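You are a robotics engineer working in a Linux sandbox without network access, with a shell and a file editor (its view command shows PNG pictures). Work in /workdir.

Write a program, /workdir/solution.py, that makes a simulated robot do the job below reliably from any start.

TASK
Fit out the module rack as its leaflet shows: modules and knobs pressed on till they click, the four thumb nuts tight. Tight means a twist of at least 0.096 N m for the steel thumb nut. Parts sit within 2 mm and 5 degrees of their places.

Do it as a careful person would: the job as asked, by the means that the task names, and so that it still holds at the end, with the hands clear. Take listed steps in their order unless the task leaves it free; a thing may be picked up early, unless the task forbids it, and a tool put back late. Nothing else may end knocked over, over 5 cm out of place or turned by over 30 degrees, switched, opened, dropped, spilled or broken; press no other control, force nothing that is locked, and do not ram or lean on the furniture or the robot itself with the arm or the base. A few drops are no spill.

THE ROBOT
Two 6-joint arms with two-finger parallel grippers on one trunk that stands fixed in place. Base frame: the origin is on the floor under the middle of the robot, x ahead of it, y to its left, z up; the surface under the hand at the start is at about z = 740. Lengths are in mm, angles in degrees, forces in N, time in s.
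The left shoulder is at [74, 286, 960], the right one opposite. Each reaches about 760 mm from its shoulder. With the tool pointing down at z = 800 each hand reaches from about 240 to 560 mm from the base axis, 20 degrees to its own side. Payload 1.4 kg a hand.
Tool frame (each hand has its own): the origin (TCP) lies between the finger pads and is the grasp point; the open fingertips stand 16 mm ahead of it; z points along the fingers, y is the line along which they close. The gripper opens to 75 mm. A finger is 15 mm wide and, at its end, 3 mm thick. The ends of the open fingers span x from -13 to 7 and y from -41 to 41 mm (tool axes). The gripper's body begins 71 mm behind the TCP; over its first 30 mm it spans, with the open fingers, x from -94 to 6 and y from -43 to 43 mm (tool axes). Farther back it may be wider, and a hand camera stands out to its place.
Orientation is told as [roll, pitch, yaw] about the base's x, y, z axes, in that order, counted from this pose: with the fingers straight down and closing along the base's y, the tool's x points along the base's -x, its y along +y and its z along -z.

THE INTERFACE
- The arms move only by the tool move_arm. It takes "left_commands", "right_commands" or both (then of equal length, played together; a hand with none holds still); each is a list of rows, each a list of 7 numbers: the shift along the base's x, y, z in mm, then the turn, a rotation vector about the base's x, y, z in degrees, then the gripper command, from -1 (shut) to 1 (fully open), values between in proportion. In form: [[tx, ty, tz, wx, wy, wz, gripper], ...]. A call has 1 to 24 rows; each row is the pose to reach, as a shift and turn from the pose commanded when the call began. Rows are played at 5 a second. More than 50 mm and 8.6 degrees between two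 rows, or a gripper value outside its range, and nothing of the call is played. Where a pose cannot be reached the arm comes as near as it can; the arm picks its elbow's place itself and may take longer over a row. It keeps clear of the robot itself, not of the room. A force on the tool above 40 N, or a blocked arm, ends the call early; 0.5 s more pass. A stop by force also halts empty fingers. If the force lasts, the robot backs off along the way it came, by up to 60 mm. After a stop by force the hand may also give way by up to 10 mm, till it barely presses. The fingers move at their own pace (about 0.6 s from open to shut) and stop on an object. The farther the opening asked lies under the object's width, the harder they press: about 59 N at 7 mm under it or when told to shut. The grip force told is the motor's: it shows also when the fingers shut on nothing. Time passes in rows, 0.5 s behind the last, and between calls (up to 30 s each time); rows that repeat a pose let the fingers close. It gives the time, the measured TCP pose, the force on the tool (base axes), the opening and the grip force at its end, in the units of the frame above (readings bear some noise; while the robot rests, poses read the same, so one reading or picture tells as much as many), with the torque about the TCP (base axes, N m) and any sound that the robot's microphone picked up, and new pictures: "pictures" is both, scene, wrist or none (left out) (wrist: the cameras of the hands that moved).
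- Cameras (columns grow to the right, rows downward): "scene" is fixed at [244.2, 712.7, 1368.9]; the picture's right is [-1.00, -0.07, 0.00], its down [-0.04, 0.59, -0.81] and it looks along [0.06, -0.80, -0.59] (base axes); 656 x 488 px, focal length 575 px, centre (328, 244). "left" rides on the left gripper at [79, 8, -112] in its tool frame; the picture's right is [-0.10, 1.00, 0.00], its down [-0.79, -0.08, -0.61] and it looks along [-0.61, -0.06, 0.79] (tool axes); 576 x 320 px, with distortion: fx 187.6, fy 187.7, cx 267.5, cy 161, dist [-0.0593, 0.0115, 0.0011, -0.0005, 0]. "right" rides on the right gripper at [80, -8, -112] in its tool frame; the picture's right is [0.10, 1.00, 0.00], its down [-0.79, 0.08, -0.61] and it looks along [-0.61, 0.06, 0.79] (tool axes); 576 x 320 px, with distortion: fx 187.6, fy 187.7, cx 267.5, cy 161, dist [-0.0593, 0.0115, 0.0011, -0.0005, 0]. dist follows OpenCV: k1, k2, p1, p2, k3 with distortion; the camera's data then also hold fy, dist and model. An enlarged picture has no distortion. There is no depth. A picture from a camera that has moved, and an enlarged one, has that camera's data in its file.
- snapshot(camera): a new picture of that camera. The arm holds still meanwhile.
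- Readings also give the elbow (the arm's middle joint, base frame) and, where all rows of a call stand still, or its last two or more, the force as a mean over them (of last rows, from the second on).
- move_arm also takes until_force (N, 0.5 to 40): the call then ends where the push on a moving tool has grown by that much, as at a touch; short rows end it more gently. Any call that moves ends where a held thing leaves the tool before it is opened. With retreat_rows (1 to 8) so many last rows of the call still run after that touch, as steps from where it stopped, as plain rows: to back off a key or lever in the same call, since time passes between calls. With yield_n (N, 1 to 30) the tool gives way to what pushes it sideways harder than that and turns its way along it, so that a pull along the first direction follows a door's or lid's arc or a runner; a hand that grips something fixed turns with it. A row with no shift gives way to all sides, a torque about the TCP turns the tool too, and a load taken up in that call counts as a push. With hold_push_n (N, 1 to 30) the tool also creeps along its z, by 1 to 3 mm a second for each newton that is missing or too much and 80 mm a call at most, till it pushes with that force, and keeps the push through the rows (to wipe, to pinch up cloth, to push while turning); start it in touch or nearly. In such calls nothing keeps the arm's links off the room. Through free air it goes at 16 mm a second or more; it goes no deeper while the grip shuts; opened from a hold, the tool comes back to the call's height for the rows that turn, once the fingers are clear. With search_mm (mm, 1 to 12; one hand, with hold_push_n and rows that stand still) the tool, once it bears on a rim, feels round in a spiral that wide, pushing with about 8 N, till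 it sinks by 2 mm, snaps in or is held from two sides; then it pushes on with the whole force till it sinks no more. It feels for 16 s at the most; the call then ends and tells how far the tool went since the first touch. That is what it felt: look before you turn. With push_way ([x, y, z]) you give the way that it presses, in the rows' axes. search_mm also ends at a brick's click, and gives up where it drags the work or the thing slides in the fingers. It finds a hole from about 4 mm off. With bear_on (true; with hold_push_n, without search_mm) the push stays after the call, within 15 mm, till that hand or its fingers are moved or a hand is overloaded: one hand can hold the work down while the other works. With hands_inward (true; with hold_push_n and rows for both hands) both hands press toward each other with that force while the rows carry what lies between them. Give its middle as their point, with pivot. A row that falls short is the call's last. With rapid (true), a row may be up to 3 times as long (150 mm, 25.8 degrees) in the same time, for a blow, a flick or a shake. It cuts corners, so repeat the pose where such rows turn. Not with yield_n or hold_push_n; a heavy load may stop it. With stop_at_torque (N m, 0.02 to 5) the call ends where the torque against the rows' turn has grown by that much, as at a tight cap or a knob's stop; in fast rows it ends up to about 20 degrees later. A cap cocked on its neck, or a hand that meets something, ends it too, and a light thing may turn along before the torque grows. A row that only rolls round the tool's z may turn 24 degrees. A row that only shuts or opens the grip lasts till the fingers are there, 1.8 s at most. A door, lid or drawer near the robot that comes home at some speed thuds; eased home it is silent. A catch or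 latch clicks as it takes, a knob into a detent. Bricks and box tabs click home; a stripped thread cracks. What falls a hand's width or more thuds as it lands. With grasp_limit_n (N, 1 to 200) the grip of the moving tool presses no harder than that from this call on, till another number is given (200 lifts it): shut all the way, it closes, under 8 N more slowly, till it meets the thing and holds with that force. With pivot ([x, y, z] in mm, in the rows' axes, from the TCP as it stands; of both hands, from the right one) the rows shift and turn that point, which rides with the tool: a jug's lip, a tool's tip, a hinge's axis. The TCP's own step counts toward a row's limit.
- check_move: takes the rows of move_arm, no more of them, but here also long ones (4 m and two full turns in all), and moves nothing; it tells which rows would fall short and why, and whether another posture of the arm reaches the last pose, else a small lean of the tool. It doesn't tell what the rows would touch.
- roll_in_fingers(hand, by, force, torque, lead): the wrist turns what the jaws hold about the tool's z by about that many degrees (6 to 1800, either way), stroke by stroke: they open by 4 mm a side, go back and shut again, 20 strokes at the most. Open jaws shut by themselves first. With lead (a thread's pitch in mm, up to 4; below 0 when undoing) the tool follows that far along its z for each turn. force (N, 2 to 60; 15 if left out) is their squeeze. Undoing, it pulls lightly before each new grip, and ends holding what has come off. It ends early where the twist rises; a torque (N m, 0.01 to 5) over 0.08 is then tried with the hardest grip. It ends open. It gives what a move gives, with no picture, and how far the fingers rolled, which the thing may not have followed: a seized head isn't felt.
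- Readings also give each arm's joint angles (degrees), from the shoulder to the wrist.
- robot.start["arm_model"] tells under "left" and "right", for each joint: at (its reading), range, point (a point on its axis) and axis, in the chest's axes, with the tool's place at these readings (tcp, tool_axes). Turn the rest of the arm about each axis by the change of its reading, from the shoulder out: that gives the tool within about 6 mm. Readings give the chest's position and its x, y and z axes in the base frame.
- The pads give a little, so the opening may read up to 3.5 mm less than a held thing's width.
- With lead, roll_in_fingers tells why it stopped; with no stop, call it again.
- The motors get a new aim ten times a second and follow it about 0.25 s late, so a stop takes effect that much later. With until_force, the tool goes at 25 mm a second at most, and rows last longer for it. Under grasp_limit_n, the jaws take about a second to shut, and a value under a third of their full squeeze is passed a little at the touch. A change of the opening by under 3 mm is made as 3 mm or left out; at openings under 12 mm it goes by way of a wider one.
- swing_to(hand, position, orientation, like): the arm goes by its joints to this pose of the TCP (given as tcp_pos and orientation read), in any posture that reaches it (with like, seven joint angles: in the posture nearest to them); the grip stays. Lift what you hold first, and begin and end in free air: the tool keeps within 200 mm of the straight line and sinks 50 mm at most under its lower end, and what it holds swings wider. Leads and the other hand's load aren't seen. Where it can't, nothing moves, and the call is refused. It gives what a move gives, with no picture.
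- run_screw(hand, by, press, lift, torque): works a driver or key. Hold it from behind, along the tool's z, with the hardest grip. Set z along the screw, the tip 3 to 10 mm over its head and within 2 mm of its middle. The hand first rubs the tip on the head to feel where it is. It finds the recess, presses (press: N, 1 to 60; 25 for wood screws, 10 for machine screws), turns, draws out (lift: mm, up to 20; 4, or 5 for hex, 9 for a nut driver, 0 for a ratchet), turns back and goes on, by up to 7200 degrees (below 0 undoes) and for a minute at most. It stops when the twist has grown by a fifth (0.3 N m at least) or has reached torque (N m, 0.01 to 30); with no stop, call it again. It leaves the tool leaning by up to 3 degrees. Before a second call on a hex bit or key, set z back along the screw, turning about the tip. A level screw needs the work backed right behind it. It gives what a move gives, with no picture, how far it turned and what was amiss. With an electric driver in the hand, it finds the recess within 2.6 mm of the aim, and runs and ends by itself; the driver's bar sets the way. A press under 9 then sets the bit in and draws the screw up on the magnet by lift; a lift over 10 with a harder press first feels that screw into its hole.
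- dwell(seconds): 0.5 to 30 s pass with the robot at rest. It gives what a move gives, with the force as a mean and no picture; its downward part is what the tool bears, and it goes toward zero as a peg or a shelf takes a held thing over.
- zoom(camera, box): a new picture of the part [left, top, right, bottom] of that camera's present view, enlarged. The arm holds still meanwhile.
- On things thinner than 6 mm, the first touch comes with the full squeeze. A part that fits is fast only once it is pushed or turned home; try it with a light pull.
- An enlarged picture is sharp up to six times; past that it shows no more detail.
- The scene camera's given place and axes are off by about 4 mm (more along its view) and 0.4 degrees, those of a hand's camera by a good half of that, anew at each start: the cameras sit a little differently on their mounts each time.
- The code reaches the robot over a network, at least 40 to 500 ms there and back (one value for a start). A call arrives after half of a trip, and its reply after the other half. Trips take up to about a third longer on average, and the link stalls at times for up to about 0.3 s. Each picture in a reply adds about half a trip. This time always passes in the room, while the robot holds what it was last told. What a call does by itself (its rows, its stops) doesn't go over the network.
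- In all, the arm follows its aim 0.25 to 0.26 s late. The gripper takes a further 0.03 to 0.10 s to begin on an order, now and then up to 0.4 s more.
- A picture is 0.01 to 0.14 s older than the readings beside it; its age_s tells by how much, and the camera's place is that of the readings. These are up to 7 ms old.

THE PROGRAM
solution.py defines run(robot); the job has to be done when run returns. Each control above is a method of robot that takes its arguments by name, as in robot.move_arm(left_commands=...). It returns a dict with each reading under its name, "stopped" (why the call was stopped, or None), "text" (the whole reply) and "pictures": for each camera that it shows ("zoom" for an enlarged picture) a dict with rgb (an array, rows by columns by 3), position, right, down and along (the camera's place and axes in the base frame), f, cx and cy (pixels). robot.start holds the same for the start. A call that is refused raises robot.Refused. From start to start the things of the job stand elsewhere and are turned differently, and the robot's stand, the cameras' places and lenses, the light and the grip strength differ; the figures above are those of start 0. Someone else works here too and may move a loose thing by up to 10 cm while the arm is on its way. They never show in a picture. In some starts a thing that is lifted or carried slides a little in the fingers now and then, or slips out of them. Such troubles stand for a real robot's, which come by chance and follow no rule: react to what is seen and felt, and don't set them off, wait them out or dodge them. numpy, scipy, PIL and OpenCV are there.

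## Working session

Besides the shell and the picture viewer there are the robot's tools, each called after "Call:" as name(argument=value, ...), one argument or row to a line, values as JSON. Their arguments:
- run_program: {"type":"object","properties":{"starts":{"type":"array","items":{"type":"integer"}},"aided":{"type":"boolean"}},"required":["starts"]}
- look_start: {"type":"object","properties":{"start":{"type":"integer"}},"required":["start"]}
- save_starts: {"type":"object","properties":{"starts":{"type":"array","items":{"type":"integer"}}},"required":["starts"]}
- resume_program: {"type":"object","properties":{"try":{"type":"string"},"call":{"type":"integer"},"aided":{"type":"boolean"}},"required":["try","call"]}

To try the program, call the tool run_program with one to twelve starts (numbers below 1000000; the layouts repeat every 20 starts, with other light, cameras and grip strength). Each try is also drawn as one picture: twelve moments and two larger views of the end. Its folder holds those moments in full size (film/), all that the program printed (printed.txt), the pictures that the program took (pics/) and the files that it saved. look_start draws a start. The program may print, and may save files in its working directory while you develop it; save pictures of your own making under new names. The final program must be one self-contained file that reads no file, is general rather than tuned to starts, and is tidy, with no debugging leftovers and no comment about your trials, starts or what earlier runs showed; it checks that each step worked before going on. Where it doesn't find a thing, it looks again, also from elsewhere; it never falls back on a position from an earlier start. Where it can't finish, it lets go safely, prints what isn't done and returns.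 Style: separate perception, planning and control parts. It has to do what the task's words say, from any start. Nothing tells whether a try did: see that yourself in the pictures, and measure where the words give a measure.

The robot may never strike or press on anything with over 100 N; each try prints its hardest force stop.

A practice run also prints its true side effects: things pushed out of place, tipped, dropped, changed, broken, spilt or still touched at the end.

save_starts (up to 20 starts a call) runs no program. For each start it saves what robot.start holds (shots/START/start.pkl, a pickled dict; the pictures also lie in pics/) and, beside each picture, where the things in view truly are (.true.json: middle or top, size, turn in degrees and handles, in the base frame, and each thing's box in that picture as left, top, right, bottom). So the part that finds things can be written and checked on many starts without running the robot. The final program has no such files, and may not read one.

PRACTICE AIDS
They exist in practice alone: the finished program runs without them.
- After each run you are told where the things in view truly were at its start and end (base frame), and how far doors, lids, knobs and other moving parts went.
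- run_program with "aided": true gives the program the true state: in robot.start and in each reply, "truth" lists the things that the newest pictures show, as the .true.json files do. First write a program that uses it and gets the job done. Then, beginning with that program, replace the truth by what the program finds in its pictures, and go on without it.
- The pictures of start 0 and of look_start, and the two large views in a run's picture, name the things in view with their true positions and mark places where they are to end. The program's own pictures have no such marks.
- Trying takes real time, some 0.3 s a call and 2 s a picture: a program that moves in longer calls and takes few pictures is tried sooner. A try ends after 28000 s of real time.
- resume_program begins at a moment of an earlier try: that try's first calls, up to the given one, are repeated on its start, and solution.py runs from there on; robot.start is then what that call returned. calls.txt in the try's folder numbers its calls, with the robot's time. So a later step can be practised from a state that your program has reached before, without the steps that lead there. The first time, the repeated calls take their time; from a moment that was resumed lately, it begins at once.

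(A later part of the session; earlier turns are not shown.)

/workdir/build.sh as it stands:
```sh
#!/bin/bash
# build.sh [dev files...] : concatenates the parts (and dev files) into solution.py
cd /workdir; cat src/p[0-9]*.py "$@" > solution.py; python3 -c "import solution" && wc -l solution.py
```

```bash
cd /workdir; cat src/p0_geom.py src/p1_shape.py
```

```text
"""Fits out the module rack as its leaflet shows.

Sections: geometry and kinematics, shapes of the things, perception, planning, control, and the job.
Lengths are in mm and angles in radians, unless a name or a comment says degrees. A pose is a 4 x 4 matrix.
"""
import contextlib
import copy
import functools
import itertools
from collections import namedtuple

import cv2
import numpy as np
from scipy.spatial.transform import Rotation

# ======================================================================================================
# Geometry and kinematics
# ======================================================================================================

DEG = np.pi / 180
EX, EY, EZ = np.eye(3)
HANDS = ("left", "right")
SIDE = {"left": 1.0, "right": -1.0}


def rot(vector):
    return cv2.Rodrigues(np.asarray(vector, float))[0]


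def rotvec(matrix):
    return Rotation.from_matrix(matrix).as_rotvec()


def unit(v):
    return v / (np.linalg.norm(v, axis=-1, keepdims=True) + 1e-12)


def pose(p=(0, 0, 0), R=np.eye(3)):
    T = np.eye(4)
    T[:3, :3], T[:3, 3] = R, p
    return T


def inverse(T):
    return pose(-T[:3, :3].T @ T[:3, 3], T[:3, :3].T)


def carry(T, points):
    return np.asarray(points, float) @ T[:3, :3].T + T[:3, 3]


def carry_all(poses, points):
    return points @ poses[:, :3, :3].transpose(0, 2, 1) + poses[:, None, :3, 3]


def poses_of(points, axes):
    poses = np.tile(np.eye(4), (len(axes), 1, 1))
    poses[:, :3, :3], poses[:, :3, 3] = axes, points
    return poses


def shifted(T, shift):
    """A pose, or a stack of them, moved without turning."""
    T = T.copy()
    T[..., :3, 3] += shift
    return T


def nudged(T, twist):
    """The pose shifted by twist[:3] and turned about its own origin by twist[3:], both in the outer axes."""
    return pose(T[:3, 3] + twist[:3], rot(twist[3:]) @ T[:3, :3])


def twist_to(A, B):
    return np.r_[B[:3, 3] - A[:3, 3], rotvec(B[:3, :3] @ A[:3, :3].T)]


def skew(v):
    return np.array([[0, -v[2], v[1]], [v[2], 0, -v[0]], [-v[1], v[0], 0]])


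def lever(offset):
    """Turns a twist about one point into the same twist about a point that lies offset from it."""
    M = np.eye(6)
    M[:3, 3:] = -skew(offset)
    return M


def angle_between(a, b):
    return np.arccos(np.clip(unit(a) @ unit(b), -1, 1))


def turn_onto(a, b):
    """The shortest turn that takes direction a to direction b."""
    axis = np.cross(a, b)
    if np.linalg.norm(axis) < 1e-9:
        axis = np.cross(a, EX if abs(unit(a)[0]) < 0.9 else EY)
    return rot(unit(axis) * angle_between(a, b))


def wrapped(angle):
    return (angle + np.pi) % (2 * np.pi) - np.pi


def rots(axis, angles):
    """Turns about one coordinate axis (0, 1 or 2), for an array of angles."""
    angles = np.asarray(angles, float)
    i, j = (axis + 1) % 3, (axis + 2) % 3
    R = np.zeros(angles.shape + (3, 3))
    R[..., axis, axis] = 1
    R[..., i, i] = R[..., j, j] = np.cos(angles)
    R[..., j, i] = np.sin(angles)
    R[..., i, j] = -R[..., j, i]
    return R


TOOL_DOWN = np.diag([-1.0, 1.0, -1.0])
TOOL_ON_WRIST = np.array([[0, 0, 1.0], [0, 1, 0], [-1, 0, 0]])
TCP_FROM_WRIST = np.array([44.0, 0.0, 166.3])
SHOULDER_OUT, SHOULDER_Z, UPPER_ARM, FOREARM, FOREARM_RISE, WRIST = 20.0, 960.0, 264.0, 245.0, 60.0, 74.0
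# The joint ranges, less a reserve; the elbow is kept short of full stretch.
JOINT_LOW = np.array([-140, -84, -66, -86, -84, -115]) * DEG
JOINT_HIGH = np.array([140, 114, 82, 86.5, 84, 115]) * DEG


def tool_axes(yaw, tilt):
    """Tool axes with a level closing line. A positive tilt lowers the camera's side of the hand."""
    return rots(2, yaw) @ rots(1, -np.asarray(tilt, float)) @ TOOL_DOWN


def arm_base(hand):
    return np.array([60.0, 300.0 * SIDE[hand], 0.0])


def joint_frames(hand, q):
    """A point on each joint's axis, the axes, and the tool's pose."""
    turn = rots(2, q[0])
    upper, fore, wrist = (turn @ rots(1, a) for a in np.cumsum(q[1:4]))
    hand_axes = wrist @ rots(2, q[4])
    R = hand_axes @ rots(0, q[5]) @ TOOL_ON_WRIST
    foot = arm_base(hand) + SHOULDER_Z * EZ
    shoulder = foot + SHOULDER_OUT * turn[:, 0]
    elbow = shoulder + UPPER_ARM * upper[:, 2]
    fore_end = elbow + fore @ [FOREARM, 0, FOREARM_RISE]
    centre = fore_end + WRIST * wrist[:, 0]
    points = np.array([foot, shoulder, elbow, fore_end, centre, centre])
    axes = np.array([EZ, turn[:, 1], turn[:, 1], turn[:, 1], wrist[:, 2], hand_axes[:, 0]])
    return points, axes, pose(centre + R @ TCP_FROM_WRIST, R)


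def forward(hand, q):
    return joint_frames(hand, q)[2]


def jacobian(hand, q):
    points, axes, T = joint_frames(hand, q)
    return np.hstack([np.cross(axes, T[:3, 3] - points), axes]).T


def joints_for(hand, T):
    """Joint angles for one tool pose or a stack of them; NaN where the arm is too short."""
    R = T[..., :3, :3]
    centre = T[..., :3, 3] - R @ TCP_FROM_WRIST - arm_base(hand)
    q0 = np.arctan2(centre[..., 1], centre[..., 0])
    M = rots(2, -q0) @ R @ TOOL_ON_WRIST.T
    pitch = np.arctan2(-M[..., 2, 0], M[..., 0, 0])
    pitch = np.where(pitch < -np.pi / 2, pitch + 2 * np.pi, pitch)
    out = np.hypot(centre[..., 0], centre[..., 1]) - WRIST * np.cos(pitch) - SHOULDER_OUT
    up = centre[..., 2] + WRIST * np.sin(pitch) - SHOULDER_Z
    lower = np.hypot(FOREARM, FOREARM_RISE)
    cosine = (out ** 2 + up ** 2 - UPPER_ARM ** 2 - lower ** 2) / (2 * UPPER_ARM * lower)
    bend = np.arccos(np.where(np.abs(cosine) <= 1, cosine, np.nan))
    q1 = np.arctan2(out, up) - np.arctan2(lower * np.sin(bend), UPPER_ARM + lower * np.cos(bend))
    q2 = bend + np.arctan2(FOREARM_RISE, FOREARM) - np.pi / 2
    return np.stack([q0, q1, q2, pitch - q1 - q2, np.arcsin(np.clip(M[..., 1, 0], -1, 1)),
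                     np.arctan2(-M[..., 1, 2], M[..., 1, 1])], -1)


def joint_room(q):
    """How far the nearest joint is from its end; negative out of reach."""
    return np.nan_to_num(np.minimum(q - JOINT_LOW, JOINT_HIGH - q).min(-1), nan=-1.0)


# ======================================================================================================
# Shapes of the things
# ======================================================================================================

MATERIALS = ("any", "red", "blue", "yellow", "green", "brown", "wood", "grey", "dark", "steel")
MATERIAL = {name: k for k, name in enumerate(MATERIALS)}


class Shape:
    """A union of six-sided blocks and upright cylinders, with the edges by which it is found in a picture."""

    def __init__(self):
        self.planes, self.block_material, self.corners = [], [], []
        self.cylinders, self.cylinder_material = [], []
        self.lines, self.rings, self.flanks = [], [], []

    def block(self, bottom, top, material, edges="all", fillet=0.0):
        """A block between two rectangles, each given as (x0, x1, y0, y1, z)."""
        v = np.array([[r[i], r[j], r[4]] for r in (bottom, top) for i, j in ((0, 2), (1, 2), (1, 3), (0, 3))], float)
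        faces = [(3, 2, 1, 0), (4, 5, 6, 7)] + [(i, (i + 1) % 4, (i + 1) % 4 + 4, i + 4) for i in range(4)]
        normals = unit(np.array([np.cross(v[f[2]] - v[f[0]], v[f[3]] - v[f[1]]) for f in faces]))
        self.planes.append(np.c_[normals, [n @ v[f[0]] for n, f in zip(normals, faces)]])
        self.block_material.append(MATERIAL[material])
        self.corners.append(v)
        wanted = {"all": range(6), "none": [], "top": [1], "front": [5]}[edges]
        for a, b in itertools.combinations(range(6), 2):
            shared = sorted(set(faces[a]) & set(faces[b]))
            if len(shared) == 2 and (a in wanted or b in wanted):
                self.lines.append(np.r_[v[shared[0]], v[shared[1]], normals[a], normals[b], fillet])
        return self

    def box(self, x, y, z, material, edges="all", fillet=0.0):
        x, y = sorted(x), sorted(y)
        return self.block((*x, *y, z[0]), (*x, *y, z[1]), material, edges, fillet)

    def cylinder(self, x, y, radius, z, material, edges=("top", "flank", "bottom")):
        self.cylinders.append((x, y, radius, z[0], z[1]))
        self.cylinder_material.append(MATERIAL[material])
        self.rings += [(x, y, radius, height) for name, height in zip(("bottom", "top"), z) if name in edges]
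        if "flank" in edges:
            self.flanks.append((x, y, radius, z[0], z[1]))
        return self

    def add(self, other, shift):
        """Takes in the blocks of a finished shape, moved by a shift."""
        self.planes += [np.c_[planes[:, :3], planes[:, 3] + planes[:, :3] @ shift] for planes in other.planes]
        self.corners += [corners + shift for corners in other.corners]
        self.block_material += other.block_material
        self.lines += list(other.lines + np.r_[shift, shift, np.zeros(7)])
        return self

    def done(self, spacing=6.0):
        self.planes = np.array(self.planes).reshape(-1, 6, 4)
        self.cylinders = np.array(self.cylinders, float).reshape(-1, 5)
        self.lines = np.array(self.lines).reshape(-1, 13)
        self.materials = np.array(self.block_material + self.cylinder_material)
        self.skin = self.surface(spacing)
        self.low, self.high = self.skin.min(0), self.skin.max(0)
        self.middle = (self.low + self.high) / 2
        self.radius = np.linalg.norm(self.skin - self.middle, axis=1).max() + 0.5
        return self

    def surface(self, spacing):
        """Points on the faces of all the solids."""
        def steps(length):
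            return np.linspace(0, 1, 1 + int(np.ceil(length / spacing + 1e-9)))

        points = []
        for v in self.corners:
            v = v[[0, 1, 3, 2, 4, 5, 7, 6]].reshape(2, 2, 2, 3)
            grid = np.stack(np.meshgrid(*(steps(np.linalg.norm(np.diff(v, axis=k), axis=3).max()) for k in range(3))), -1)
            grid = grid[(grid % 1 == 0).any(-1)]
            points.append(np.einsum("in,jn,kn,ijkc->nc", *(np.array([1 - u, u]) for u in grid.T), v))
        for x, y, radius, z0, z1 in self.cylinders:
            rings = [(radius, z) for z in z0 + (z1 - z0) * steps(z1 - z0)]
            for r, z in rings + [(r, z) for r in radius * steps(radius)[:-1] for z in (z0, z1)]:
                angles = 2 * np.pi * steps(4 * np.pi * r)[1:]
                points.append(np.c_[x + r * np.cos(angles), y + r * np.sin(angles), z + 0 * angles])
        return np.vstack(points)

    def hits(self, origin, rays):
        """For unit rays from one point: the distance to the first hit, and that solid's number."""
        with np.errstate(divide="ignore", invalid="ignore"):
            rate = (rays @ self.planes[:, :, :3].reshape(-1, 3).T).reshape(len(rays), len(self.planes), 6)
            t = (self.planes[:, :, 3] - self.planes[:, :, :3] @ origin) / rate
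            enter, leave = np.where(rate < 0, t, -np.inf).max(2), np.where(rate >= 0, t, np.inf).min(2)
            x, y, radius, z0, z1 = self.cylinders.T
            a = rays[:, :1] ** 2 + rays[:, 1:2] ** 2
            b = rays[:, :1] * (origin[0] - x) + rays[:, 1:2] * (origin[1] - y)
            root = np.sqrt(b * b - a * ((origin[0] - x) ** 2 + (origin[1] - y) ** 2 - radius ** 2))
            t0, t1 = (z0 - origin[2]) / rays[:, 2:], (z1 - origin[2]) / rays[:, 2:]
            enter = np.hstack([enter, np.maximum((-b - root) / a, np.minimum(t0, t1))])
            leave = np.hstack([leave, np.minimum((-b + root) / a, np.maximum(t0, t1))])
            enter = np.where((enter <= leave) & (enter > 0), enter, np.inf)
        return enter.min(1), enter.argmin(1)

    def edge_points(self, eye, spacing):
        """Points on the edges that face the eye, their tangents, and the step from a sharp edge to its fillet."""
        points, tangents, steps = [np.zeros((0, 3))], [np.zeros((0, 3))], [np.zeros((0, 3))]
        for line in self.lines:
            a, b, n1, n2, fillet = line[:3], line[3:6], line[6:9], line[9:12], line[12]
            facing, length = (int(n1 @ (eye - a) > 0) + int(n2 @ (eye - a) > 0)), np.linalg.norm(b - a)
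            count = int(length / spacing)
            if facing == 0 or count == 0 or (facing == 2 and fillet > 0):
                continue
            p = a + np.outer((np.arange(count) + 0.5) / count, b - a)
            outward = unit(np.cross(b - a, eye - a))
            outward *= np.sign(outward @ (n1 + n2))
            points.append(p)
            tangents.append(np.tile((b - a) / length, (count, 1)))
            steps.append(np.tile(fillet * (outward - n1 - n2), (count, 1)))
        for x, y, radius, z in self.rings:
            angles = np.linspace(0, 2 * np.pi, max(8, int(9 * radius / spacing)), endpoint=False)
            outward = np.c_[np.cos(angles), np.sin(angles), 0 * angles]
            points.append([x, y, z] + radius * outward)
            tangents.append(outward @ skew(EZ).T)
            steps.append(0 * outward)
        for x, y, radius, z0, z1 in self.flanks:
            count = max(1, int(1.4 * (z1 - z0) / spacing))
            heights = z0 + (z1 - z0) * (np.arange(count) + 0.5) / count
            toward = np.arctan2(eye[1] - y, eye[0] - x)
            half = np.arccos(min(1.0, radius / np.hypot(eye[0] - x, eye[1] - y)))
            for a in (toward - half, toward + half):
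                points.append([x + radius * np.cos(a), y + radius * np.sin(a), 0] + np.outer(heights, EZ))
                tangents.append(np.tile(EZ, (count, 1)))
                steps.append(np.zeros((count, 3)))
        return np.vstack(points), np.vstack(tangents), np.vstack(steps)


TABLE_Z, BOARD_Z = 740.0, 750.0
COLOURS = ("red", "blue", "yellow", "green")
SLOT_Y = dict(zip(COLOURS, (63.0, 21.0, -21.0, -63.0)))
SEAT_Z, STUD_TOP = 12.7, 74.0                                      # in the rack, above the board
PANEL_Z, SHAFT_TOP, HOLE_X, HANDLE_X = 53.0, 66.5, -60.0, 7.0      # in a module, from the middle of its underside
KNOB_Z, SHAFT_X = 54.8, {"large": -26.0, "small": 46.0}
RADIUS = {"large": 10.6, "small": 7.75, "nut": 9.15}
HEIGHT = {"large": 17.3, "small": 17.3, "nut": 12.8}
BOARD_HALF = np.array([164.4, 319.3])
# Cross-sections of a finger from its root to its tip: x0, x1, y0, y1 (outward from the pad) and z.
FINGER = np.array([[-90, 5.2, 4.35, 26.8, -65], [-54, 5.3, 2.3, 21.8, -45], [-34, 5.4, 0.5, 12.9, -25],
                   [-21.4, 5.3, -0.25, 6.7, -8], [-13.5, 5.4, -0.3, 5, 4], [-6, 5.7, 0.2, 2.5, 15]])
FINGERTIP_Z, FINGERTIP_HALF, GRIP_POINT = 16.0, 6.2, np.array([-1.0, 0.0, 11.0])       # in the tool frame


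def module_shape(colour):
    shape = Shape().box((-67.8, 67.8), (-20.1, 20.1), (50.1, PANEL_Z), colour)
    shape.box((-49.75, 49.75), (-18.6, 18.6), (6.1, 50.1), colour)
    for k in (-1, 1):
        shape.block((*sorted((21 * k, 48 * k)), -16.8, 16.8, 0), (*sorted((19 * k, 49.75 * k)), -18.6, 18.6, 6.1), colour)
    shape.box((HANDLE_X - 3.9, HANDLE_X + 3.9), (-12.9, 12.9), (PANEL_Z, 72.9), "steel", fillet=1.5)
    print_z = (PANEL_Z - 0.1, PANEL_Z + 0.03)
    shape.cylinder(HOLE_X, 0, 3.35, print_z, "any", ["top"])
    for x, dial in ((SHAFT_X["large"], 15.45), (SHAFT_X["small"], 13.45)):
        shape.cylinder(x, 0, dial, print_z, "dark", ["top"])
        shape.cylinder(x, 0, 4.6, (PANEL_Z, KNOB_Z), "steel", ["top"])
        shape.cylinder(x, 0, 3.0, (KNOB_Z, 65.3), "steel", ["top", "flank"])
    return shape.done()


def rack_shape():
    shape = Shape().box((-50.9, 50.9), (-84, 84), (0, 10), "grey", "none")
    for k in (-1, 1):
        shape.box((-70.9, 70.9), (84 * k, 98 * k), (4.8, 65.4), "brown", fillet=2)
        shape.box((50.9 * k, 68.8 * k), (-84, 84), (0, 62), "grey")
    for y in (-42, 0, 42):
        shape.box((-50.9, 50.9), (y - 1.5, y + 1.5), (0, 58), "grey", "top")
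    for colour, y in SLOT_Y.items():
        shape.cylinder(HOLE_X, y, 2.2, (62, STUD_TOP), "steel", ["top", "flank"])
        shape.box((-69.2, -68.8), (y - 16.1, y + 16.1), (44, 58), colour, "front")
        shape.box((-18, 18), (y - 11.8, y + 11.8), (10, 16.8), "green", "top")
    return shape.done()


def knob_shape(size, colour):
    radius, height = RADIUS[size], HEIGHT[size]
    shape = Shape().cylinder(0, 0, radius, (0, height - 1.25), colour)
    shape.cylinder(0, 0, radius - 1.25, (height - 1.25, height - 0.1), colour, [])
    shape.cylinder(0, 0, 0.615 * radius, (height - 0.1, height), "steel", ["top"])
    return shape.cylinder(0, 0, 3.2, (-0.03, 0), "dark", ["bottom"]).done()


def nut_shape():
    shape = Shape().cylinder(0, 0, RADIUS["nut"], (3.6, HEIGHT["nut"]), "steel")
    shape.cylinder(0, 0, 6.6, (0, 3.6), "steel", ["flank", "bottom"])
    return shape.cylinder(0, 0, 2.5, (-0.03, HEIGHT["nut"] + 0.03), "any", ["top", "bottom"]).done()


def board_shape():
    x, y = np.outer(BOARD_HALF, [-1, 1])
    shape = Shape().box(x, y, (-0.1, 0), "grey", "top").box(x, y, (-10, -0.1), "any", "none")
    return shape.box((-200, 220), (-345, 345), (-40, -10), "wood", "none").done()


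def finger_blocks(shape, opening, sides=(-1, 1), sections=slice(None)):
    for k in sides:
        cuts = [(x0, x1, *sorted((k * (opening / 2 + y0), k * (opening / 2 + y1))), z)
                for x0, x1, y0, y1, z in FINGER[sections]]
        for root, tip in zip(cuts, cuts[1:]):
            shape.block(root, tip, "dark", "all" if root[4] > -30 else "none", fillet=1e-3)
    return shape


def hand_shape(opening):
    """The gripper as its own camera sees it."""
    return finger_blocks(Shape(), opening).box((-94, 12), (-46, 46), (-101, -66), "dark", "none").done()
```

```bash
cd /workdir; cat src/p3_world.py; cat tmp/dev.py
```

```text
# ======================================================================================================
# Perception: where the hands and the things truly are
# ======================================================================================================

POOR_MATCH = 0.3        # with fewer of its edges found, a thing is not where it is thought to be


def spread(shift, turn, about=np.zeros(3)):
    """The covariance of a twist from deviations in mm and degrees, the turn being about a given point."""
    M = lever(-np.asarray(about, float))
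    return M @ np.diag(np.r_[np.broadcast_to(shift, 3), np.broadcast_to(turn, 3) * DEG] ** 2) @ M.T


def both_axes(R):
    return np.kron(np.eye(2), R)


class Thing:
    """A rigid thing. Its pose is kept relative to its parent: another thing, a hand's name, or None for the room."""

    def __init__(self, kind, colour, shape):
        self.kind, self.colour, self.shape = kind, colour, shape
        self.parent, self.local = None, None
        self.slot = None                # its place in the covariance
        self.sure = False               # whether it has been looked at closely where it lies
        self.score = 0.0                # how well it matched when it was found
        self.doubts = 0                 # in how many pictures on end it has not matched
        self.last_place = None
        self.fitted = False
        self.misses = []                # tool axes with which it could not be picked up

    @property
    def found(self):
        return self.local is not None

    @property
    def plain(self):
        """Whether it has been found beyond doubt; shadows and print may pass for a nut."""
        return self.found and (self.sure or self.kind != "nut" or self.score > 0.68)

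    @property
    def loose(self):
        return self.found and self.parent is None

    @property
    def round(self):
        return self.kind in RADIUS

    def __str__(self):
        noun = {"large": "large knob", "small": "small knob", "nut": "thumb nut"}.get(self.kind, self.kind)
        return f"{self.colour} {noun}" if self.colour else noun


class ArmErrors:
    """How a hand's true pose departs from what its motors read."""

    OFFSET, STAND, FLEX, PLAY, SLACK, MOUNT = (slice(k, k + 6) for k in range(0, 36, 6))
    COUNT = 36
    PRIOR = np.r_[np.array([2, 1, 1, 3, 3, 3]) * DEG, 7, 7, 7, np.full(3, 1.5 * DEG),
                  np.array([0, 0.04, 0.06, 0.25, 0.4, 0]) * DEG, np.array([0.1, 0.05, 0.05, 0.1, 0.1, 0.1]) * DEG,
                  np.full(3, 0.6), np.full(3, 0.15 * DEG), np.full(3, 3.0), np.full(3, 0.25 * DEG)]
    STAND_CENTRE = np.array([400.0, 0.0, 850.0])
    MASSES = np.array([1.2, 1.0, 0.5, 0.4, 0.7])

    def __init__(self, hand):
        self.hand = hand
        self.values = np.zeros(self.COUNT)
        self.values[self.FLEX] = np.array([0, 0.05, 0.1, 0.55, 0.8, 0]) * DEG
        self.values[self.PLAY] = -np.array([0.18, 0.05, 0.05, 0.05, 0.05, 0.05]) * DEG

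    def weight_torques(self, q):
        points, axes, T = joint_frames(self.hand, q)
        lumps = np.vstack([(points[1:4] + points[2:5]) / 2, points[4], carry(T, [-40, 0, -90])])
        torques = np.einsum("jlc,jc->jl", np.cross(lumps - points[:, None], -EZ), axes) * self.MASSES * 9.81e-3
        return np.triu(torques, -1).sum(1)

    def bend(self, q, sense):
        return self.values[self.OFFSET] + self.values[self.FLEX] * self.weight_torques(q) + self.values[self.PLAY] * sense

    def stand(self):
        return nudged(pose(self.STAND_CENTRE), self.values[self.STAND]) @ pose(-self.STAND_CENTRE)

    def tool(self, q, sense):
        """The true pose of the tool when the motors read q and last turned in the given senses."""
        return nudged(self.stand() @ forward(self.hand, q + self.bend(q, sense)), self.values[self.SLACK])

    def rate(self, q, sense):
        """The twist of the tool for a change in each of the values."""
        J = both_axes(self.stand()[:3, :3]) @ jacobian(self.hand, q + self.bend(q, sense))
        return np.hstack([J, lever(self.tool(q, sense)[:3, 3] - self.STAND_CENTRE), J * self.weight_torques(q),
                          J * sense, np.eye(6), np.zeros((6, 6))])

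    def rough_joints(self, T):
        """The readings at which the tool has these true poses, to within a degree; for stacks of poses."""
        return joints_for(self.hand, inverse(self.stand()) @ T) - self.values[self.OFFSET]

    def joints(self, T, sense=0.0):
        """The readings at which the tool has this true pose; NaN out of reach."""
        true = joints_for(self.hand, inverse(self.stand()) @ nudged(T, -self.values[self.SLACK]))
        return true - self.bend(true - self.values[self.OFFSET], sense)


class World:
    """One Kalman filter over the errors of both arms and the poses of all things, fed by edges in pictures."""

    def __init__(self, mounts):
        self.mounts = mounts
        self.site = None                # the pose in which the rack stands when the work begins
        self.errors = {hand: ArmErrors(hand) for hand in HANDS}
        self.arm_slot = {hand: slice(k * ArmErrors.COUNT, (k + 1) * ArmErrors.COUNT) for k, hand in enumerate(HANDS)}
        self.joints, self.sense = {}, {hand: np.zeros(6) for hand in HANDS}
        self.rack, self.board = Thing("rack", None, rack_shape()), Thing("board", None, board_shape())
        self.modules = {colour: Thing("module", colour, module_shape(colour)) for colour in COLOURS}
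        self.knobs = [Thing(size, colour, knob_shape(size, colour)) for size in SHAFT_X for colour in COLOURS]
        self.nuts = [Thing("nut", None, nut_shape()) for _ in COLOURS]
        self.parts = [*self.modules.values(), *self.nuts, *self.knobs]
        self.things = [self.rack, self.board, *self.parts]
        for k, thing in enumerate(self.things):
            thing.slot = slice(2 * ArmErrors.COUNT + 6 * k, 2 * ArmErrors.COUNT + 6 * k + 6)
        self.P = np.diag(np.r_[ArmErrors.PRIOR, ArmErrors.PRIOR, np.zeros(6 * len(self.things))] ** 2)

    def pose(self, item):
        """The true pose of a thing or of a hand's tool."""
        if item is None:
            return np.eye(4)
        if item in HANDS:
            return self.errors[item].tool(self.joints[item], self.sense[item])
        return self.pose(item.parent) @ item.local

    def middle(self, thing):
        return carry(self.pose(thing), thing.shape.middle)

    def held(self, hand):
        return next((thing for thing in self.parts if thing.parent == hand), None)

    def camera(self, hand):
        return self.pose(hand) @ self.mount(hand)

    def mount(self, hand):
        return nudged(self.mounts[hand], self.errors[hand].values[ArmErrors.MOUNT])

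    def solids(self, but=()):
        return [(thing.shape, self.pose(thing)) for thing in self.things if thing.found and thing not in but]

    def rate(self, item):
        """The twist of a thing or a tool, in the room's axes, for a change in each of the filter's values."""
        rate = np.zeros((6, len(self.P)))
        if item in HANDS:
            rate[:, self.arm_slot[item]] = self.errors[item].rate(self.joints[item], self.sense[item])
        elif item is not None:
            R = self.pose(item.parent)[:3, :3]
            rate = lever(R @ item.local[:3, 3]) @ self.rate(item.parent)
            rate[:, item.slot] = both_axes(R)
        return rate

    def relative_rate(self, thing, base):
        return self.rate(thing) - lever((self.pose(thing) - self.pose(base))[:3, 3]) @ self.rate(base)

    def camera_rate(self, hand):
        R = self.pose(hand)[:3, :3]
        rate = lever(R @ self.mount(hand)[:3, 3]) @ self.rate(hand)
        rate[:, self.arm_slot[hand]][:, ArmErrors.MOUNT] = both_axes(R)
        return rate

    def put(self, thing, local, covariance, parent=None):
        """Starts the estimate of a thing afresh."""
        thing.parent, thing.local, thing.doubts = parent, local, 0
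        self.P[thing.slot, :] = self.P[:, thing.slot] = 0
        self.P[thing.slot, thing.slot] = covariance

    def hand_over(self, thing, parent):
        """Keeps a thing's pose relative to another parent from now on."""
        T, base = self.pose(thing), self.pose(parent)
        change = np.eye(len(self.P))
        change[thing.slot] = both_axes(base[:3, :3].T) @ self.relative_rate(thing, parent)
        self.P = change @ self.P @ change.T
        thing.parent, thing.local = parent, inverse(base) @ T

    def forget(self, thing):
        thing.last_place = self.middle(thing) if thing.plain else thing.last_place
        self.put(thing, None, 0.0)
        thing.sure, thing.fitted, thing.score = False, False, 0.0

    def loosen(self, thing, shift, turn):
        """Allows for a move of a thing, of so many mm and degrees along and about the room's axes."""
        T, axes = self.pose(thing), both_axes(self.pose(thing.parent)[:3, :3])
        self.P[thing.slot, thing.slot] += axes.T @ spread(shift, turn, T[:3, :3] @ thing.shape.middle) @ axes

    def doubt_arm(self, hand):
        self.P[self.arm_slot[hand], self.arm_slot[hand]] += np.diag((ArmErrors.PRIOR / 3) ** 2)

    def felt(self, thing, base, gap):
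        """Takes in that a thing touched another when it was thought to be gap above it."""
        row = self.relative_rate(thing, base)[2]
        gain = self.P @ row / (row @ self.P @ row + 0.35 ** 2)
        self.apply(-gain * gap)
        self.P -= np.outer(gain, row @ self.P)

    def anchor(self, thing):
        """Takes a thing's pose as exact, so that the frame of all estimates stops drifting."""
        shared = self.P[:, thing.slot]
        self.P = self.P - shared @ np.linalg.solve(shared[thing.slot], shared.T)

    def floor(self, point):
        """The height of the board or the table under a point."""
        over = np.abs(carry(inverse(self.pose(self.board)), point)[..., :2]) < BOARD_HALF
        return np.where(over.all(-1), BOARD_Z, TABLE_Z)

    def arm_moved(self, hand, q):
        """Notes a new reading. What the error model misses at one posture is forgotten on the way to the next."""
        step = q - self.joints.get(hand, q)
        self.joints[hand] = q
        play = np.maximum(-self.errors[hand].values[ArmErrors.PLAY], 0.05 * DEG)
        self.sense[hand] = np.clip(self.sense[hand] + step / play, -1, 1)
        kept = np.exp(-np.linalg.norm(step) / (40 * DEG))
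        rows = np.arange(len(self.P))[self.arm_slot[hand]][ArmErrors.SLACK]
        self.errors[hand].values[ArmErrors.SLACK] *= kept
        self.P[rows, :] *= kept
        self.P[:, rows] *= kept
        self.P[rows, rows] += (1 - kept ** 2) * ArmErrors.PRIOR[ArmErrors.SLACK] ** 2

    def apply(self, step):
        for hand in HANDS:
            self.errors[hand].values = self.errors[hand].values + step[self.arm_slot[hand]]
        for thing in self.things:
            if thing.found:
                thing.local = nudged(thing.local, step[thing.slot])

    def state(self):
        return [errors.values for errors in self.errors.values()], [thing.local for thing in self.things]

    def restore(self, state):
        for errors, values in zip(self.errors.values(), state[0]):
            errors.values = values
        for thing, local in zip(self.things, state[1]):
            thing.local = local

    def seen_at(self, hand, thing, seen, covariance):
        """Takes in that a thing was seen at this pose in the axes of a hand's camera."""
        total = np.zeros(len(self.P))
        for _ in range(4):
            T, camera = self.pose(thing), self.camera(hand)
            G = self.rate(thing) - lever(T[:3, 3] - camera[:3, 3]) @ self.camera_rate(hand)
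            gain = self.P @ G.T @ np.linalg.inv(G @ self.P @ G.T + covariance)
            step = gain @ (twist_to(T, camera @ seen) + G @ total) - total
            self.apply(step)
            total += step
        self.P -= gain @ G @ self.P

    def observe(self, picture, hand, opening):
        """Refines all estimates by a picture of a hand's camera. Returns how well each thing in view matched."""
        things, before = [thing for thing in self.things if thing.found], self.state()
        gripper = hand_shape(opening)
        P, scores = self.fit_edges(picture, hand, gripper, things, things)
        sound = [thing for thing in things if scores.get(thing, 1) > POOR_MATCH]
        if len(sound) < len(things):
            self.restore(before)
            P = self.fit_edges(picture, hand, gripper, things, sound)[0]
        self.P = (P + P.T) / 2
        picture.T, picture.hand = self.camera(hand), (gripper, self.pose(hand))
        return scores

    def fit_edges(self, picture, hand, gripper, things, trusted):
        items, shapes = things + [hand], [thing.shape for thing in things] + [gripper]
        wanted = [k for k, item in enumerate(items) if item in trusted or item == hand]
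        total, identity = np.zeros(len(self.P)), np.eye(len(self.P))

        def poses():
            picture.T = self.camera(hand)
            return [self.pose(item) for item in items]

        for first in (True, False):
            now, camera_rate = poses(), self.camera_rate(hand)
            edges = Edges(picture, list(zip(shapes, now)), wanted)
            G = np.array([self.rate(item) - lever(T[:3, 3] - picture.eye) @ camera_rate for item, T in zip(items, now)])
            for k in np.flatnonzero([shape.radius < 30 for shape in shapes]):
                ray = unit(now[k][:3, 3] - picture.eye)         # the size of a small thing tells too little of its range
                G[k, :3] -= np.outer(ray, ray @ G[k, :3])
            rows = np.einsum("ni,nij->nj", edges.compare(now, 1.0)[2], G[edges.owner])
            doubt = np.sqrt(np.maximum(((rows @ self.P) * rows).sum(1), 0))
            reach = np.clip(3 * doubt + 3, 3, 16 if first else 4)
            edges.search(reach)
            noise = edges.noise()
            for share in np.linspace(1, 0, 7 if first else 3):
                sigma = 0.9 * (reach / 2) ** share
                miss, weight, _ = edges.compare(poses(), sigma)
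                weight = weight / (noise * sigma / 0.9) ** 2
                gain = np.linalg.solve(identity + self.P @ (rows.T @ (rows * weight[:, None])), identity)
                step = gain @ (self.P @ (rows.T @ (weight * miss)) - total)
                self.apply(step)
                total += step
        weight = edges.compare(poses(), 1.0)[1]
        matched, due = (np.bincount(edges.owner, w, len(items)) for w in (weight * edges.trust, edges.trust))
        return gain @ self.P, {thing: matched[k] / due[k] for k, thing in enumerate(things) if due[k] >= 8}


# ---- development harness ----
import pickle, time, traceback, builtins
np.set_printoptions(precision=1, suppress=True, linewidth=200)
D6 = np.array([1, 1, 1, 57.3, 57.3, 57.3])
SPY = []; JOB = []
def log(*a):
    with open('trace.txt', 'a') as f: builtins.print('[%d]' % (len(SPY[0].log) - 1), *[('%.2f' % x if isinstance(x, (float, np.floating)) else x) for x in a], file=f)
class Abort(BaseException): pass
LIMITS = dict(setbacks=7, clock=2400)
def print(*a):
    log('PRINT', *a); builtins.print('[%d]' % (len(SPY[0].log) - 1), *a); LIMITS['setbacks'] -= 1
class Spy:
    def __init__(s, robot):
        s._r = robot; s.start = robot.start; s.Refused = robot.Refused; s.log = [('start', {}, s.strip(robot.start), None)]; SPY[:] = [s]; s.clock = 0
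    def strip(s, r):
        d = {k: v for k, v in r.items() if k not in ('pictures', 'text')}
        d['pictures'] = {c: {k: v for k, v in p.items() if k != 'rgb'} for c, p in r.get('pictures', {}).items()}
        return d
    def __getattr__(s, name):
        def call(**kw):
            if LIMITS['setbacks'] < 0 or s.clock > LIMITS['clock']: raise Abort()
            r = getattr(s._r, name)(**kw); s.log.append((name, kw, s.strip(r), {})); s.clock = r.get('clock', s.clock)
            if name != 'zoom' and name != 'snapshot' and extras(r): log('    !', extras(r))
            return r
        return call
    def save(s): pickle.dump(s.log, open('log.pkl', 'wb'))
def extras(r):
    usual = ('tcp_pos','orientation','contact_force','moment','opening','grip_force','joint angles','elbow','chest','clock','text','truth','pictures','allow a turn','mean force','stops so far','stopped in row')
    return {k: v for k, v in r.items() if v is not None and not any(u in k for u in usual)}
def status(arm):
    r = arm.reply; h = arm.hand
    return f"F{np.array(r[h+'_contact_force'])} Mz {r[h+'_moment'][2]} op {r[h+'_opening']}"
def overlay(world, p, name):
    solids = world.solids() + [p.hand]; E = Edges(p, solids, range(len(solids))).search(3)
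    im = np.ascontiguousarray(np.clip(p.image[:, :, ::-1] * 1.3, 0, 255).astype(np.uint8)); miss, w, _ = E.compare([T for _, T in solids], 1.0)
    for px, ww in zip(E.pixels, w): cv2.circle(im, tuple(int(v) for v in np.round(px * 16)), 14, (0, 255, 0) if ww > .4 else (255, 0, 255), -1, cv2.LINE_AA, 4)
    cv2.imwrite(name, im, [cv2.IMWRITE_JPEG_QUALITY, 85])
def short(t): return ''.join(w[0] for w in str(t).split()) if t.kind not in ('rack','board') else t.kind[0].upper()
def inrack(world, p): return carry(inverse(world.pose(world.rack)), p)
def tilt_of(T): return 'a%.0f' % (np.arccos(np.clip(T[2, 2], -1, 1)) / DEG)
def hpose(T): return 'yaw%.0f tilt%.0f roll%.0f' % (np.arctan2(-T[0, 1], T[1, 1]) / DEG, np.arcsin(-T[2, 0]) / DEG, np.arcsin(T[2, 1]) / DEG)
def dump(world):
    for t in world.parts:
        if t.found: log('PART', str(t).replace(' ', '_'), inrack(world, world.middle(t)), tilt_of(world.pose(t)), t.score, 'sure' * t.sure, 'fitted' * t.fitted)
def wrap(cls, name, after=None, before=None):
    old = getattr(cls, name) if cls else globals()[name]
    def new(*a, **k):
        t0 = time.process_time(); m = before(*a, **k) if before else None
        r = old(*a, **k)
        if after: after(r, m, time.process_time() - t0, *a, **k)
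        return r
    setattr(cls, name, new) if cls else globals().__setitem__(name, new)
def _saw(sc, m, cpu, w, picture, hand, opening):
    held = w.held(hand)
    log('    see', hand[0], 'f%.0f' % picture.f, 'cam', twist_to(m[0], picture.T) * D6, ' '.join(short(t) + '%.2f' % v for t, v in sc.items()), *(['held', twist_to(m[1], held.local) * D6] if held else []))
    overlay(w, picture, 'o%04d.jpg' % (len(SPY[0].log) - 1))
wrap(World, 'observe', _saw, lambda w, p, h, o: (w.camera(h), w.held(h).local if w.held(h) else None))
wrap(Verdict, '__init__', lambda r, m, cpu, v, w, things, place, pics, span: v.score and log('    verdict', inrack(w, place).round(), span, 'n%d' % len(v.views), v.thing, tilt_of(v.fit.T), v.score, v.lead))
wrap(None, 'find_rack', lambda r, m, cpu, w, p, near=None: log('  find_rack', near is not None, *([r.score, r.T[:3, 3]] if r else []), 'cpu', cpu))
wrap(None, 'find_held', lambda r, m, cpu, w, t, p: log('    find_held', *([r.score, twist_to(w.pose(t), r.T) * D6] if r else [])))
wrap(Scout, 'prepare', lambda r, m, cpu, s, scene: log('PREPARED', SPY[0].clock, 'cpu', cpu, s.world.site[:3, 3]))
wrap(Scout, 'search', lambda r, m, cpu, s, wanted, *a: (log('SEARCHED', len(wanted), SPY[0].clock, 'cpu', cpu), len(wanted) > 4 and dump(s.world)))
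wrap(Scout, 'examine', lambda r, m, cpu, s, t: log(' examined', t, *([inrack(s.world, s.world.middle(t)), tilt_of(s.world.pose(t)), t.score] if t.found else ['REFUTED', m])), lambda s, t: inrack(s.world, s.world.middle(t)))
def _plan(mv, m, cpu, p, *a):
    if mv is None: return log(' PLAN none', p.thing, 'cpu', cpu)
    log(' PLAN', p.thing, 'final' if mv.final else 'via', 'cost %.1f' % mv.cost, mv.grasp.hand, 'w%.0f/%.0f' % (mv.grasp.width, mv.grasp.opening), hpose(mv.grasp.tool), '->', inrack(p.world, mv.target[:3, 3]).round(), tilt_of(mv.target), hpose(mv.target @ inverse(mv.grasp.held)), 'cpu %.0f' % cpu)
wrap(Planner, 'next_move', _plan); wrap(Planner, 'aside', _plan)
wrap(None, 'plan_strokes', lambda r, m, cpu, *a: log(' STROKES', *([r[0], len(r[1]), hpose(r[1][0]), hpose(r[1][-1])] if r else [None])))
wrap(Arm, 'go', lambda r, m, cpu, arm, T, *a, **k: log('   go', twist_to(T, arm.pose) * D6))
wrap(Arm, 'dip', lambda r, m, cpu, arm, T, rise, depth: log('   dip', twist_to(T, arm.pose) * D6, *(['gap', MOUNT[0].gap()] if MOUNT else []), status(arm)))
wrap(Arm, 'press', lambda r, m, cpu, arm, T, point, *force: log('   press', force, twist_to(T, arm.pose) * D6, *(['gap', MOUNT[0].gap()] if MOUNT else []), status(arm)))
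wrap(Arm, 'work_fingers', lambda r, m, cpu, arm, *a: log('   fingers', status(arm), 'moved', (arm.pose - m)[:3, 3]), lambda arm, *a: arm.pose)
wrap(Arm, 'follow', lambda r, m, cpu, arm, path, wait=0, free=True, **k: k.get('rapid') and not free and log('   stroke', status(arm), 'lag', twist_to(arm.errors.tool(path[-1], 0.), arm.pose) * D6))
wrap(Finisher, 'height', lambda r, m, cpu, f, arm, t, *a: log('   height', r))
wrap(Tightening, 'pull_tight', lambda r, m, cpu, t: log('   TIGHT', r))
wrap(World, 'felt', lambda r, m, cpu, w, t, b, gap: log('   felt', gap))
MOUNT = []
wrap(Mounting, 'carry_out', lambda r, m, cpu, mo: (MOUNT.clear(), log(' MOUNTED', mo.thing, r, SPY[0].clock)), lambda mo: MOUNT.__setitem__(slice(None), [mo]))
wrap(Handler, 'pick', lambda r, m, cpu, h, t, g: log(' PICKED', t, twist_to(g.held, t.local) * D6, SPY[0].clock), lambda *a: MOUNT.clear())
wrap(Handler, 'set_down', lambda r, m, cpu, h, arm, t, T: log(' SET', t, SPY[0].clock), lambda *a: MOUNT.clear())
wrap(Job, 'fit', lambda r, m, cpu, j, *item: (log('FIT', *item, r, SPY[0].clock, 'cpu', cpu), SPY[0].save()))
_run = run
def run(robot):
    spy = Spy(robot)
    try: _run(spy)
    except Abort: log('ABORT'); builtins.print('ABORT')
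    except Exception: log(traceback.format_exc()); builtins.print(traceback.format_exc())
    finally: spy.save(); log('END', spy.clock, 'cpu', time.process_time())
```

```bash
cd /workdir; export OPENBLAS_NUM_THREADS=1; head -c 900 tmp/t4.py; echo; cat tmp/lib.py | head -30; ./build.sh; (python3 tmp/pl.py 0 0 7 13 14 > tmp/o1.txt 2>&1 &  python3 tmp/pl.py 0 15 2 18 19 > tmp/o2.txt 2>&1; wait); cut -c1-230 tmp/o1.txt tmp/o2.txt
```

```text
exec(open('/workdir/tmp/lib.py').read())
def truth_of(s):
    seen={}
    for f in glob.glob(f'/workdir/shots/{s}/pics/*.true.json'):
        for t in json.load(open(f))['things']: seen[(t['name'],tuple(t['centre']))]=t
    return list(seen.values())
def nearest(world,s,p):
    p=carry(pose((*RACKS[s],750))@inverse(world.pose(world.rack)),p); T=truth_of(s)
    t=min(T,key=lambda t:np.linalg.norm(t['centre']-p)); return f"{t['name']} t{t['tilt']} d{np.linalg.norm(t['centre']-p):.1f}"
if __name__=='__main__':
  run=sys.argv[1]; s=int(run.split('start')[1])%20
  R=Replay(run); world=R.world; ims=[]; album=[]
  for e,h,op,p in R.pictures():
    if not e['zoom']:
        fit=find_rack(world,p)
        if not world.rack.found: world.put(world.rack, pose((*fit.T[:2,3], BOARD_Z), rots(2, np.arctan2(fit.T[1,0],fit.T[0,0]))), spread((60,60,0.1),(0.05,0.05,10)))
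        world.seen_at(h, world.rack,
import sys,glob,pickle,json,os,time
for f in sorted(glob.glob('/workdir/src/p[0-9]*.py')): exec(compile(open(f).read(),f,'exec'))
np.set_printoptions(precision=2,suppress=True,linewidth=200)
D6=np.array([1,1,1,57.3,57.3,57.3])
def readpose(r,h): return pose(r[h+'_tcp_pos'],Rotation.from_euler('xyz',r[h+'_orientation'],degrees=True).as_matrix()@TOOL_DOWN)
def load(run):
    L=pickle.load(open(run+'/log.pkl','rb')); files=sorted(glob.glob(run+'/pics/*.png'),key=lambda f:int(os.path.basename(f).split('_')[0])); files=[f for f in files if '/000_' not in f]
    out=[]; k=0; last=L[0][2]
    for i,(name,kw,r,*rest) in enumerate(L[1:]):
        if 'left_tcp_pos' in r: last=r
        for c,p in r.get('pictures',{}).items():
            out.append(dict(cam=kw['camera'],zoom=name=='zoom',data=p,file=files[k],read=last,i=i+1)); k+=1
    return L,out
def pdata(e): return dict(e['data'],rgb=cv2.imread(e['file'])[:,:,::-1])
def draw(p,solids,wanted,sc=1,reach=3,gain=1):
    E=Edges(p,solids,wanted).search(reach); im=np.clip(p.image[:,:,::-1]*gain,0,255).astype(np.uint8); im=cv2.resize(im,None,fx=sc,fy=sc,interpolation=cv2.INTER_CUBIC)
    miss,w,_=E.compare([T for _,T in solids],1.0)
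    for px,ww in zip(E.pixels,w):
        cv2.circle(im,tuple(np.round(((px+.5)*sc-.5)*16).astype(int)),16,(0,255,0) if ww>.4 else (255,0,255),-1,cv2.LINE_AA,4)
    return im
def montage(ims,cols,path='/workdir/tmp/a.png'):
    H=max(i.shape[0] for i in ims); W=max(i.shape[1] for i in ims); ims=[np.pad(i,((0,H-i.shape[0]),(0,W-i.shape[1]),(0,0))) for i in ims]
    while len(ims)%cols: ims.append(0*ims[0])
    cv2.imwrite(path,np.vstack([np.hstack(ims[i:i+cols]) for i in range(0,len(ims),cols)]))
RACKS=[(411,-30),(461,20),(461,120),(411,70),(561,20),(511,20),(461,20),(511,20),(461,120),(511,20),(561,-30),(511,-80),(511,-30),(511,20),(511,70),(461,20),(461,-30),(461,-30),(511,70),(461,-80)]
class Replay:
    """feeds logged pictures to a fresh World"""
    def __init__(s,run):
        s.L,s.P=load(run); st=s.L[0][2]
        s.world=World({h:inverse(readpose(st,h))@camera_pose(st['pictures'][h]) for h in HANDS}); s.white={}; s.at=0
2624 solution.py
0 (411, -30) moves 20 cpu 4
    red module[ 383 -290  770]: r20(t2 r-0 w8+13>t2 @413,-257a88) r14(t35 r0 w8+13>t-52 @451,-279a0) r2(t15 r0 w26+13>t15)
    green module[455 242 770]: l16(t35 r0 w8+13>t-52 @393,215a0) l5(t22 r0 w26+13>t22)
    green small knob[170 267 748]: l21(t-17 r23 w16+9>t51 @272,109a20) r2(t7 r-0 w16+16>t7)
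7 (511, 20) moves 23 cpu 6
    red module[ 492 -220  770]: r18(t43 r0 w8+13>t-45 @328,-212a0) l8(t30 r0 w8+13>t30)
    blue module[554 176 770]: l26(t2 r-0 w8+13>t2 @339,138a88) l14(t43 r0 w8+13>t-45 @342,182a0) l4(t22 r0 w26+13>t22)
    green module[438 280 770]: l18(t35 r0 w8+13>t-52 @359,188a0) l7(t38 r0 w26+13>t38)
    blue large knob[638  50 751]: l31(t34 r-26 w21+16>t22 @407,187a90) l9(t-22 r-0 w21+16>t48 @424,167a20) l1(t15 r-0 w21+16>t15)
    green large knob[275 -46 753]: l10(t-7 r0 w21+16>t-25 @343,-76a20) r2(t15 r0 w21+16>t15)
    blue small knob[276 -84 748]: l8(t22 r15 w16+16>t22)
13 (511, 20) moves 21 cpu 6
    red module[ 521 -225  786]: r10(t45 r0 w26+13>t45)
    yellow module[ 543 -127  770]: r16(t-35 r-0 w8+13>t52 @545,-178a0) r5(t30 r0 w26+13>t30)
    green module[619 301 770]: l17(t55 r0 w8+13>t-30 @327,94a0) r4(t22 r0 w26+13>t22)
    thumb nut[627 -15 749]: NONE
    blue small knob[265 -48 748]: l19(t-7 r0 w16+16>t-8 @353,-15a90) l14(t30 r0 w16+16>t-40 @342,75a20) l4(t30 r0 w16+16>t30)
    green small knob[397 361 748]: l18(t-0 r0 w16+16>t-0 @457,306a90) l12(t-30 r0 w16+16>t40 @386,120a20) r5(t30 r-0 w16+16>t30)
14 (511, 70) moves 20 cpu 5
    red module[ 521 -175  786]: r14(t52 r0 w26+13>t52)
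    blue module[549 234 770]: l23(t15 r-2 w53+13>t15 @434,297a88) l13(t-35 r-0 w8+13>t52 @426,277a0) l3(t15 r0 w26+13>t15)
    green module[503 364 770]: l17(t35 r0 w8+13>t-52 @481,326a0) l5(t30 r0 w26+13>t30)
    thumb nut:unknown
    thumb nut[643 -72 746]: r23(t45 r-0 w18+16>t-31 @379,-67a104) r9(t-30 r-0 w18+16>t40 @371,-39a20) l2(t15 r0 w18+16>t15)
15 (461, 20) moves 24 cpu 8
    red module[ 522 -229  770]: r22(t15 r2 w53+13>t15 @304,-191a88) r13(t-35 r-0 w8+13>t52 @281,-136a0) l3(t15 r0 w26+13>t15)
    blue module[435 164 770]: l21(t50 r0 w8+9>t-38 @291,291a0) l3(t15 r0 w26+13>t15)
    green module[478 304 770]: l16(t35 r0 w8+13>t-52 @377,281a0) l5(t22 r0 w26+13>t22)
    thumb nut[592  -7 746]: l29(t45 r-0 w18+9>t-31 @413,235a104) l9(t45 r-0 w18+16>t-25 @395,166a20) l1(t15 r-0 w18+16>t15)
    green small knob[216 199 748]: l20(t-22 r-0 w16+16>t-22 @320,146a90) l10(t-30 r0 w16+16>t40 @337,55a20) r3(t22 r-0 w16+16>t22)
2 (461, 120) moves 17 cpu 4
    red module[ 471 -125  786]: l8(t38 r0 w26+13>t38)
    yellow module[461 -35 770]: r15(t43 r0 w8+13>t-45 @278,-112a0) l3(t7 r0 w26+13>t7)
    green module[432 410 770]: l13(t35 r0 w8+13>t-52 @431,376a0) l3(t15 r0 w26+13>t15)
    thumb nut[577  18 749]: r17(t27 r15 w18+16>t-44 @317,42a20) l1(t7 r-0 w18+16>t7)
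    red small knob:unknown
    blue small knob:unknown
18 (511, 70) moves 21 cpu 5
    red module[ 613 -158  769]: r15(t52 r0 w8+13>t-38 @351,-24a0) l2(t15 r0 w26+13>t15)
    blue module[498 217 770]: l14(t43 r0 w8+13>t-45 @426,277a0) l3(t15 r0 w26+13>t15)
    yellow module[503 -91 770]: r24(t22 r2 w53+13>t22 @510,-174a88) r16(t50 r0 w8+13>t-38 @351,-24a0) l4(t22 r0 w26+13>t22)
    green module[537 338 770]: l17(t35 r0 w8+13>t-52 @481,326a0) l5(t30 r0 w26+13>t30)
19 (461, -80) moves 17 cpu 4
    red module[ 535 -364  770]: r15(t35 r0 w8+13>t-52 @504,-362a0) r2(t15 r0 w26+13>t15)
    green module[471 165 786]: l12(t45 r0 w26+13>t45)
    thumb nut[557 -14 756]: r11(t14 r15 w18+16>t15)
    green small knob[519 209 758]: l10(t38 r0 w16+16>t38)
```

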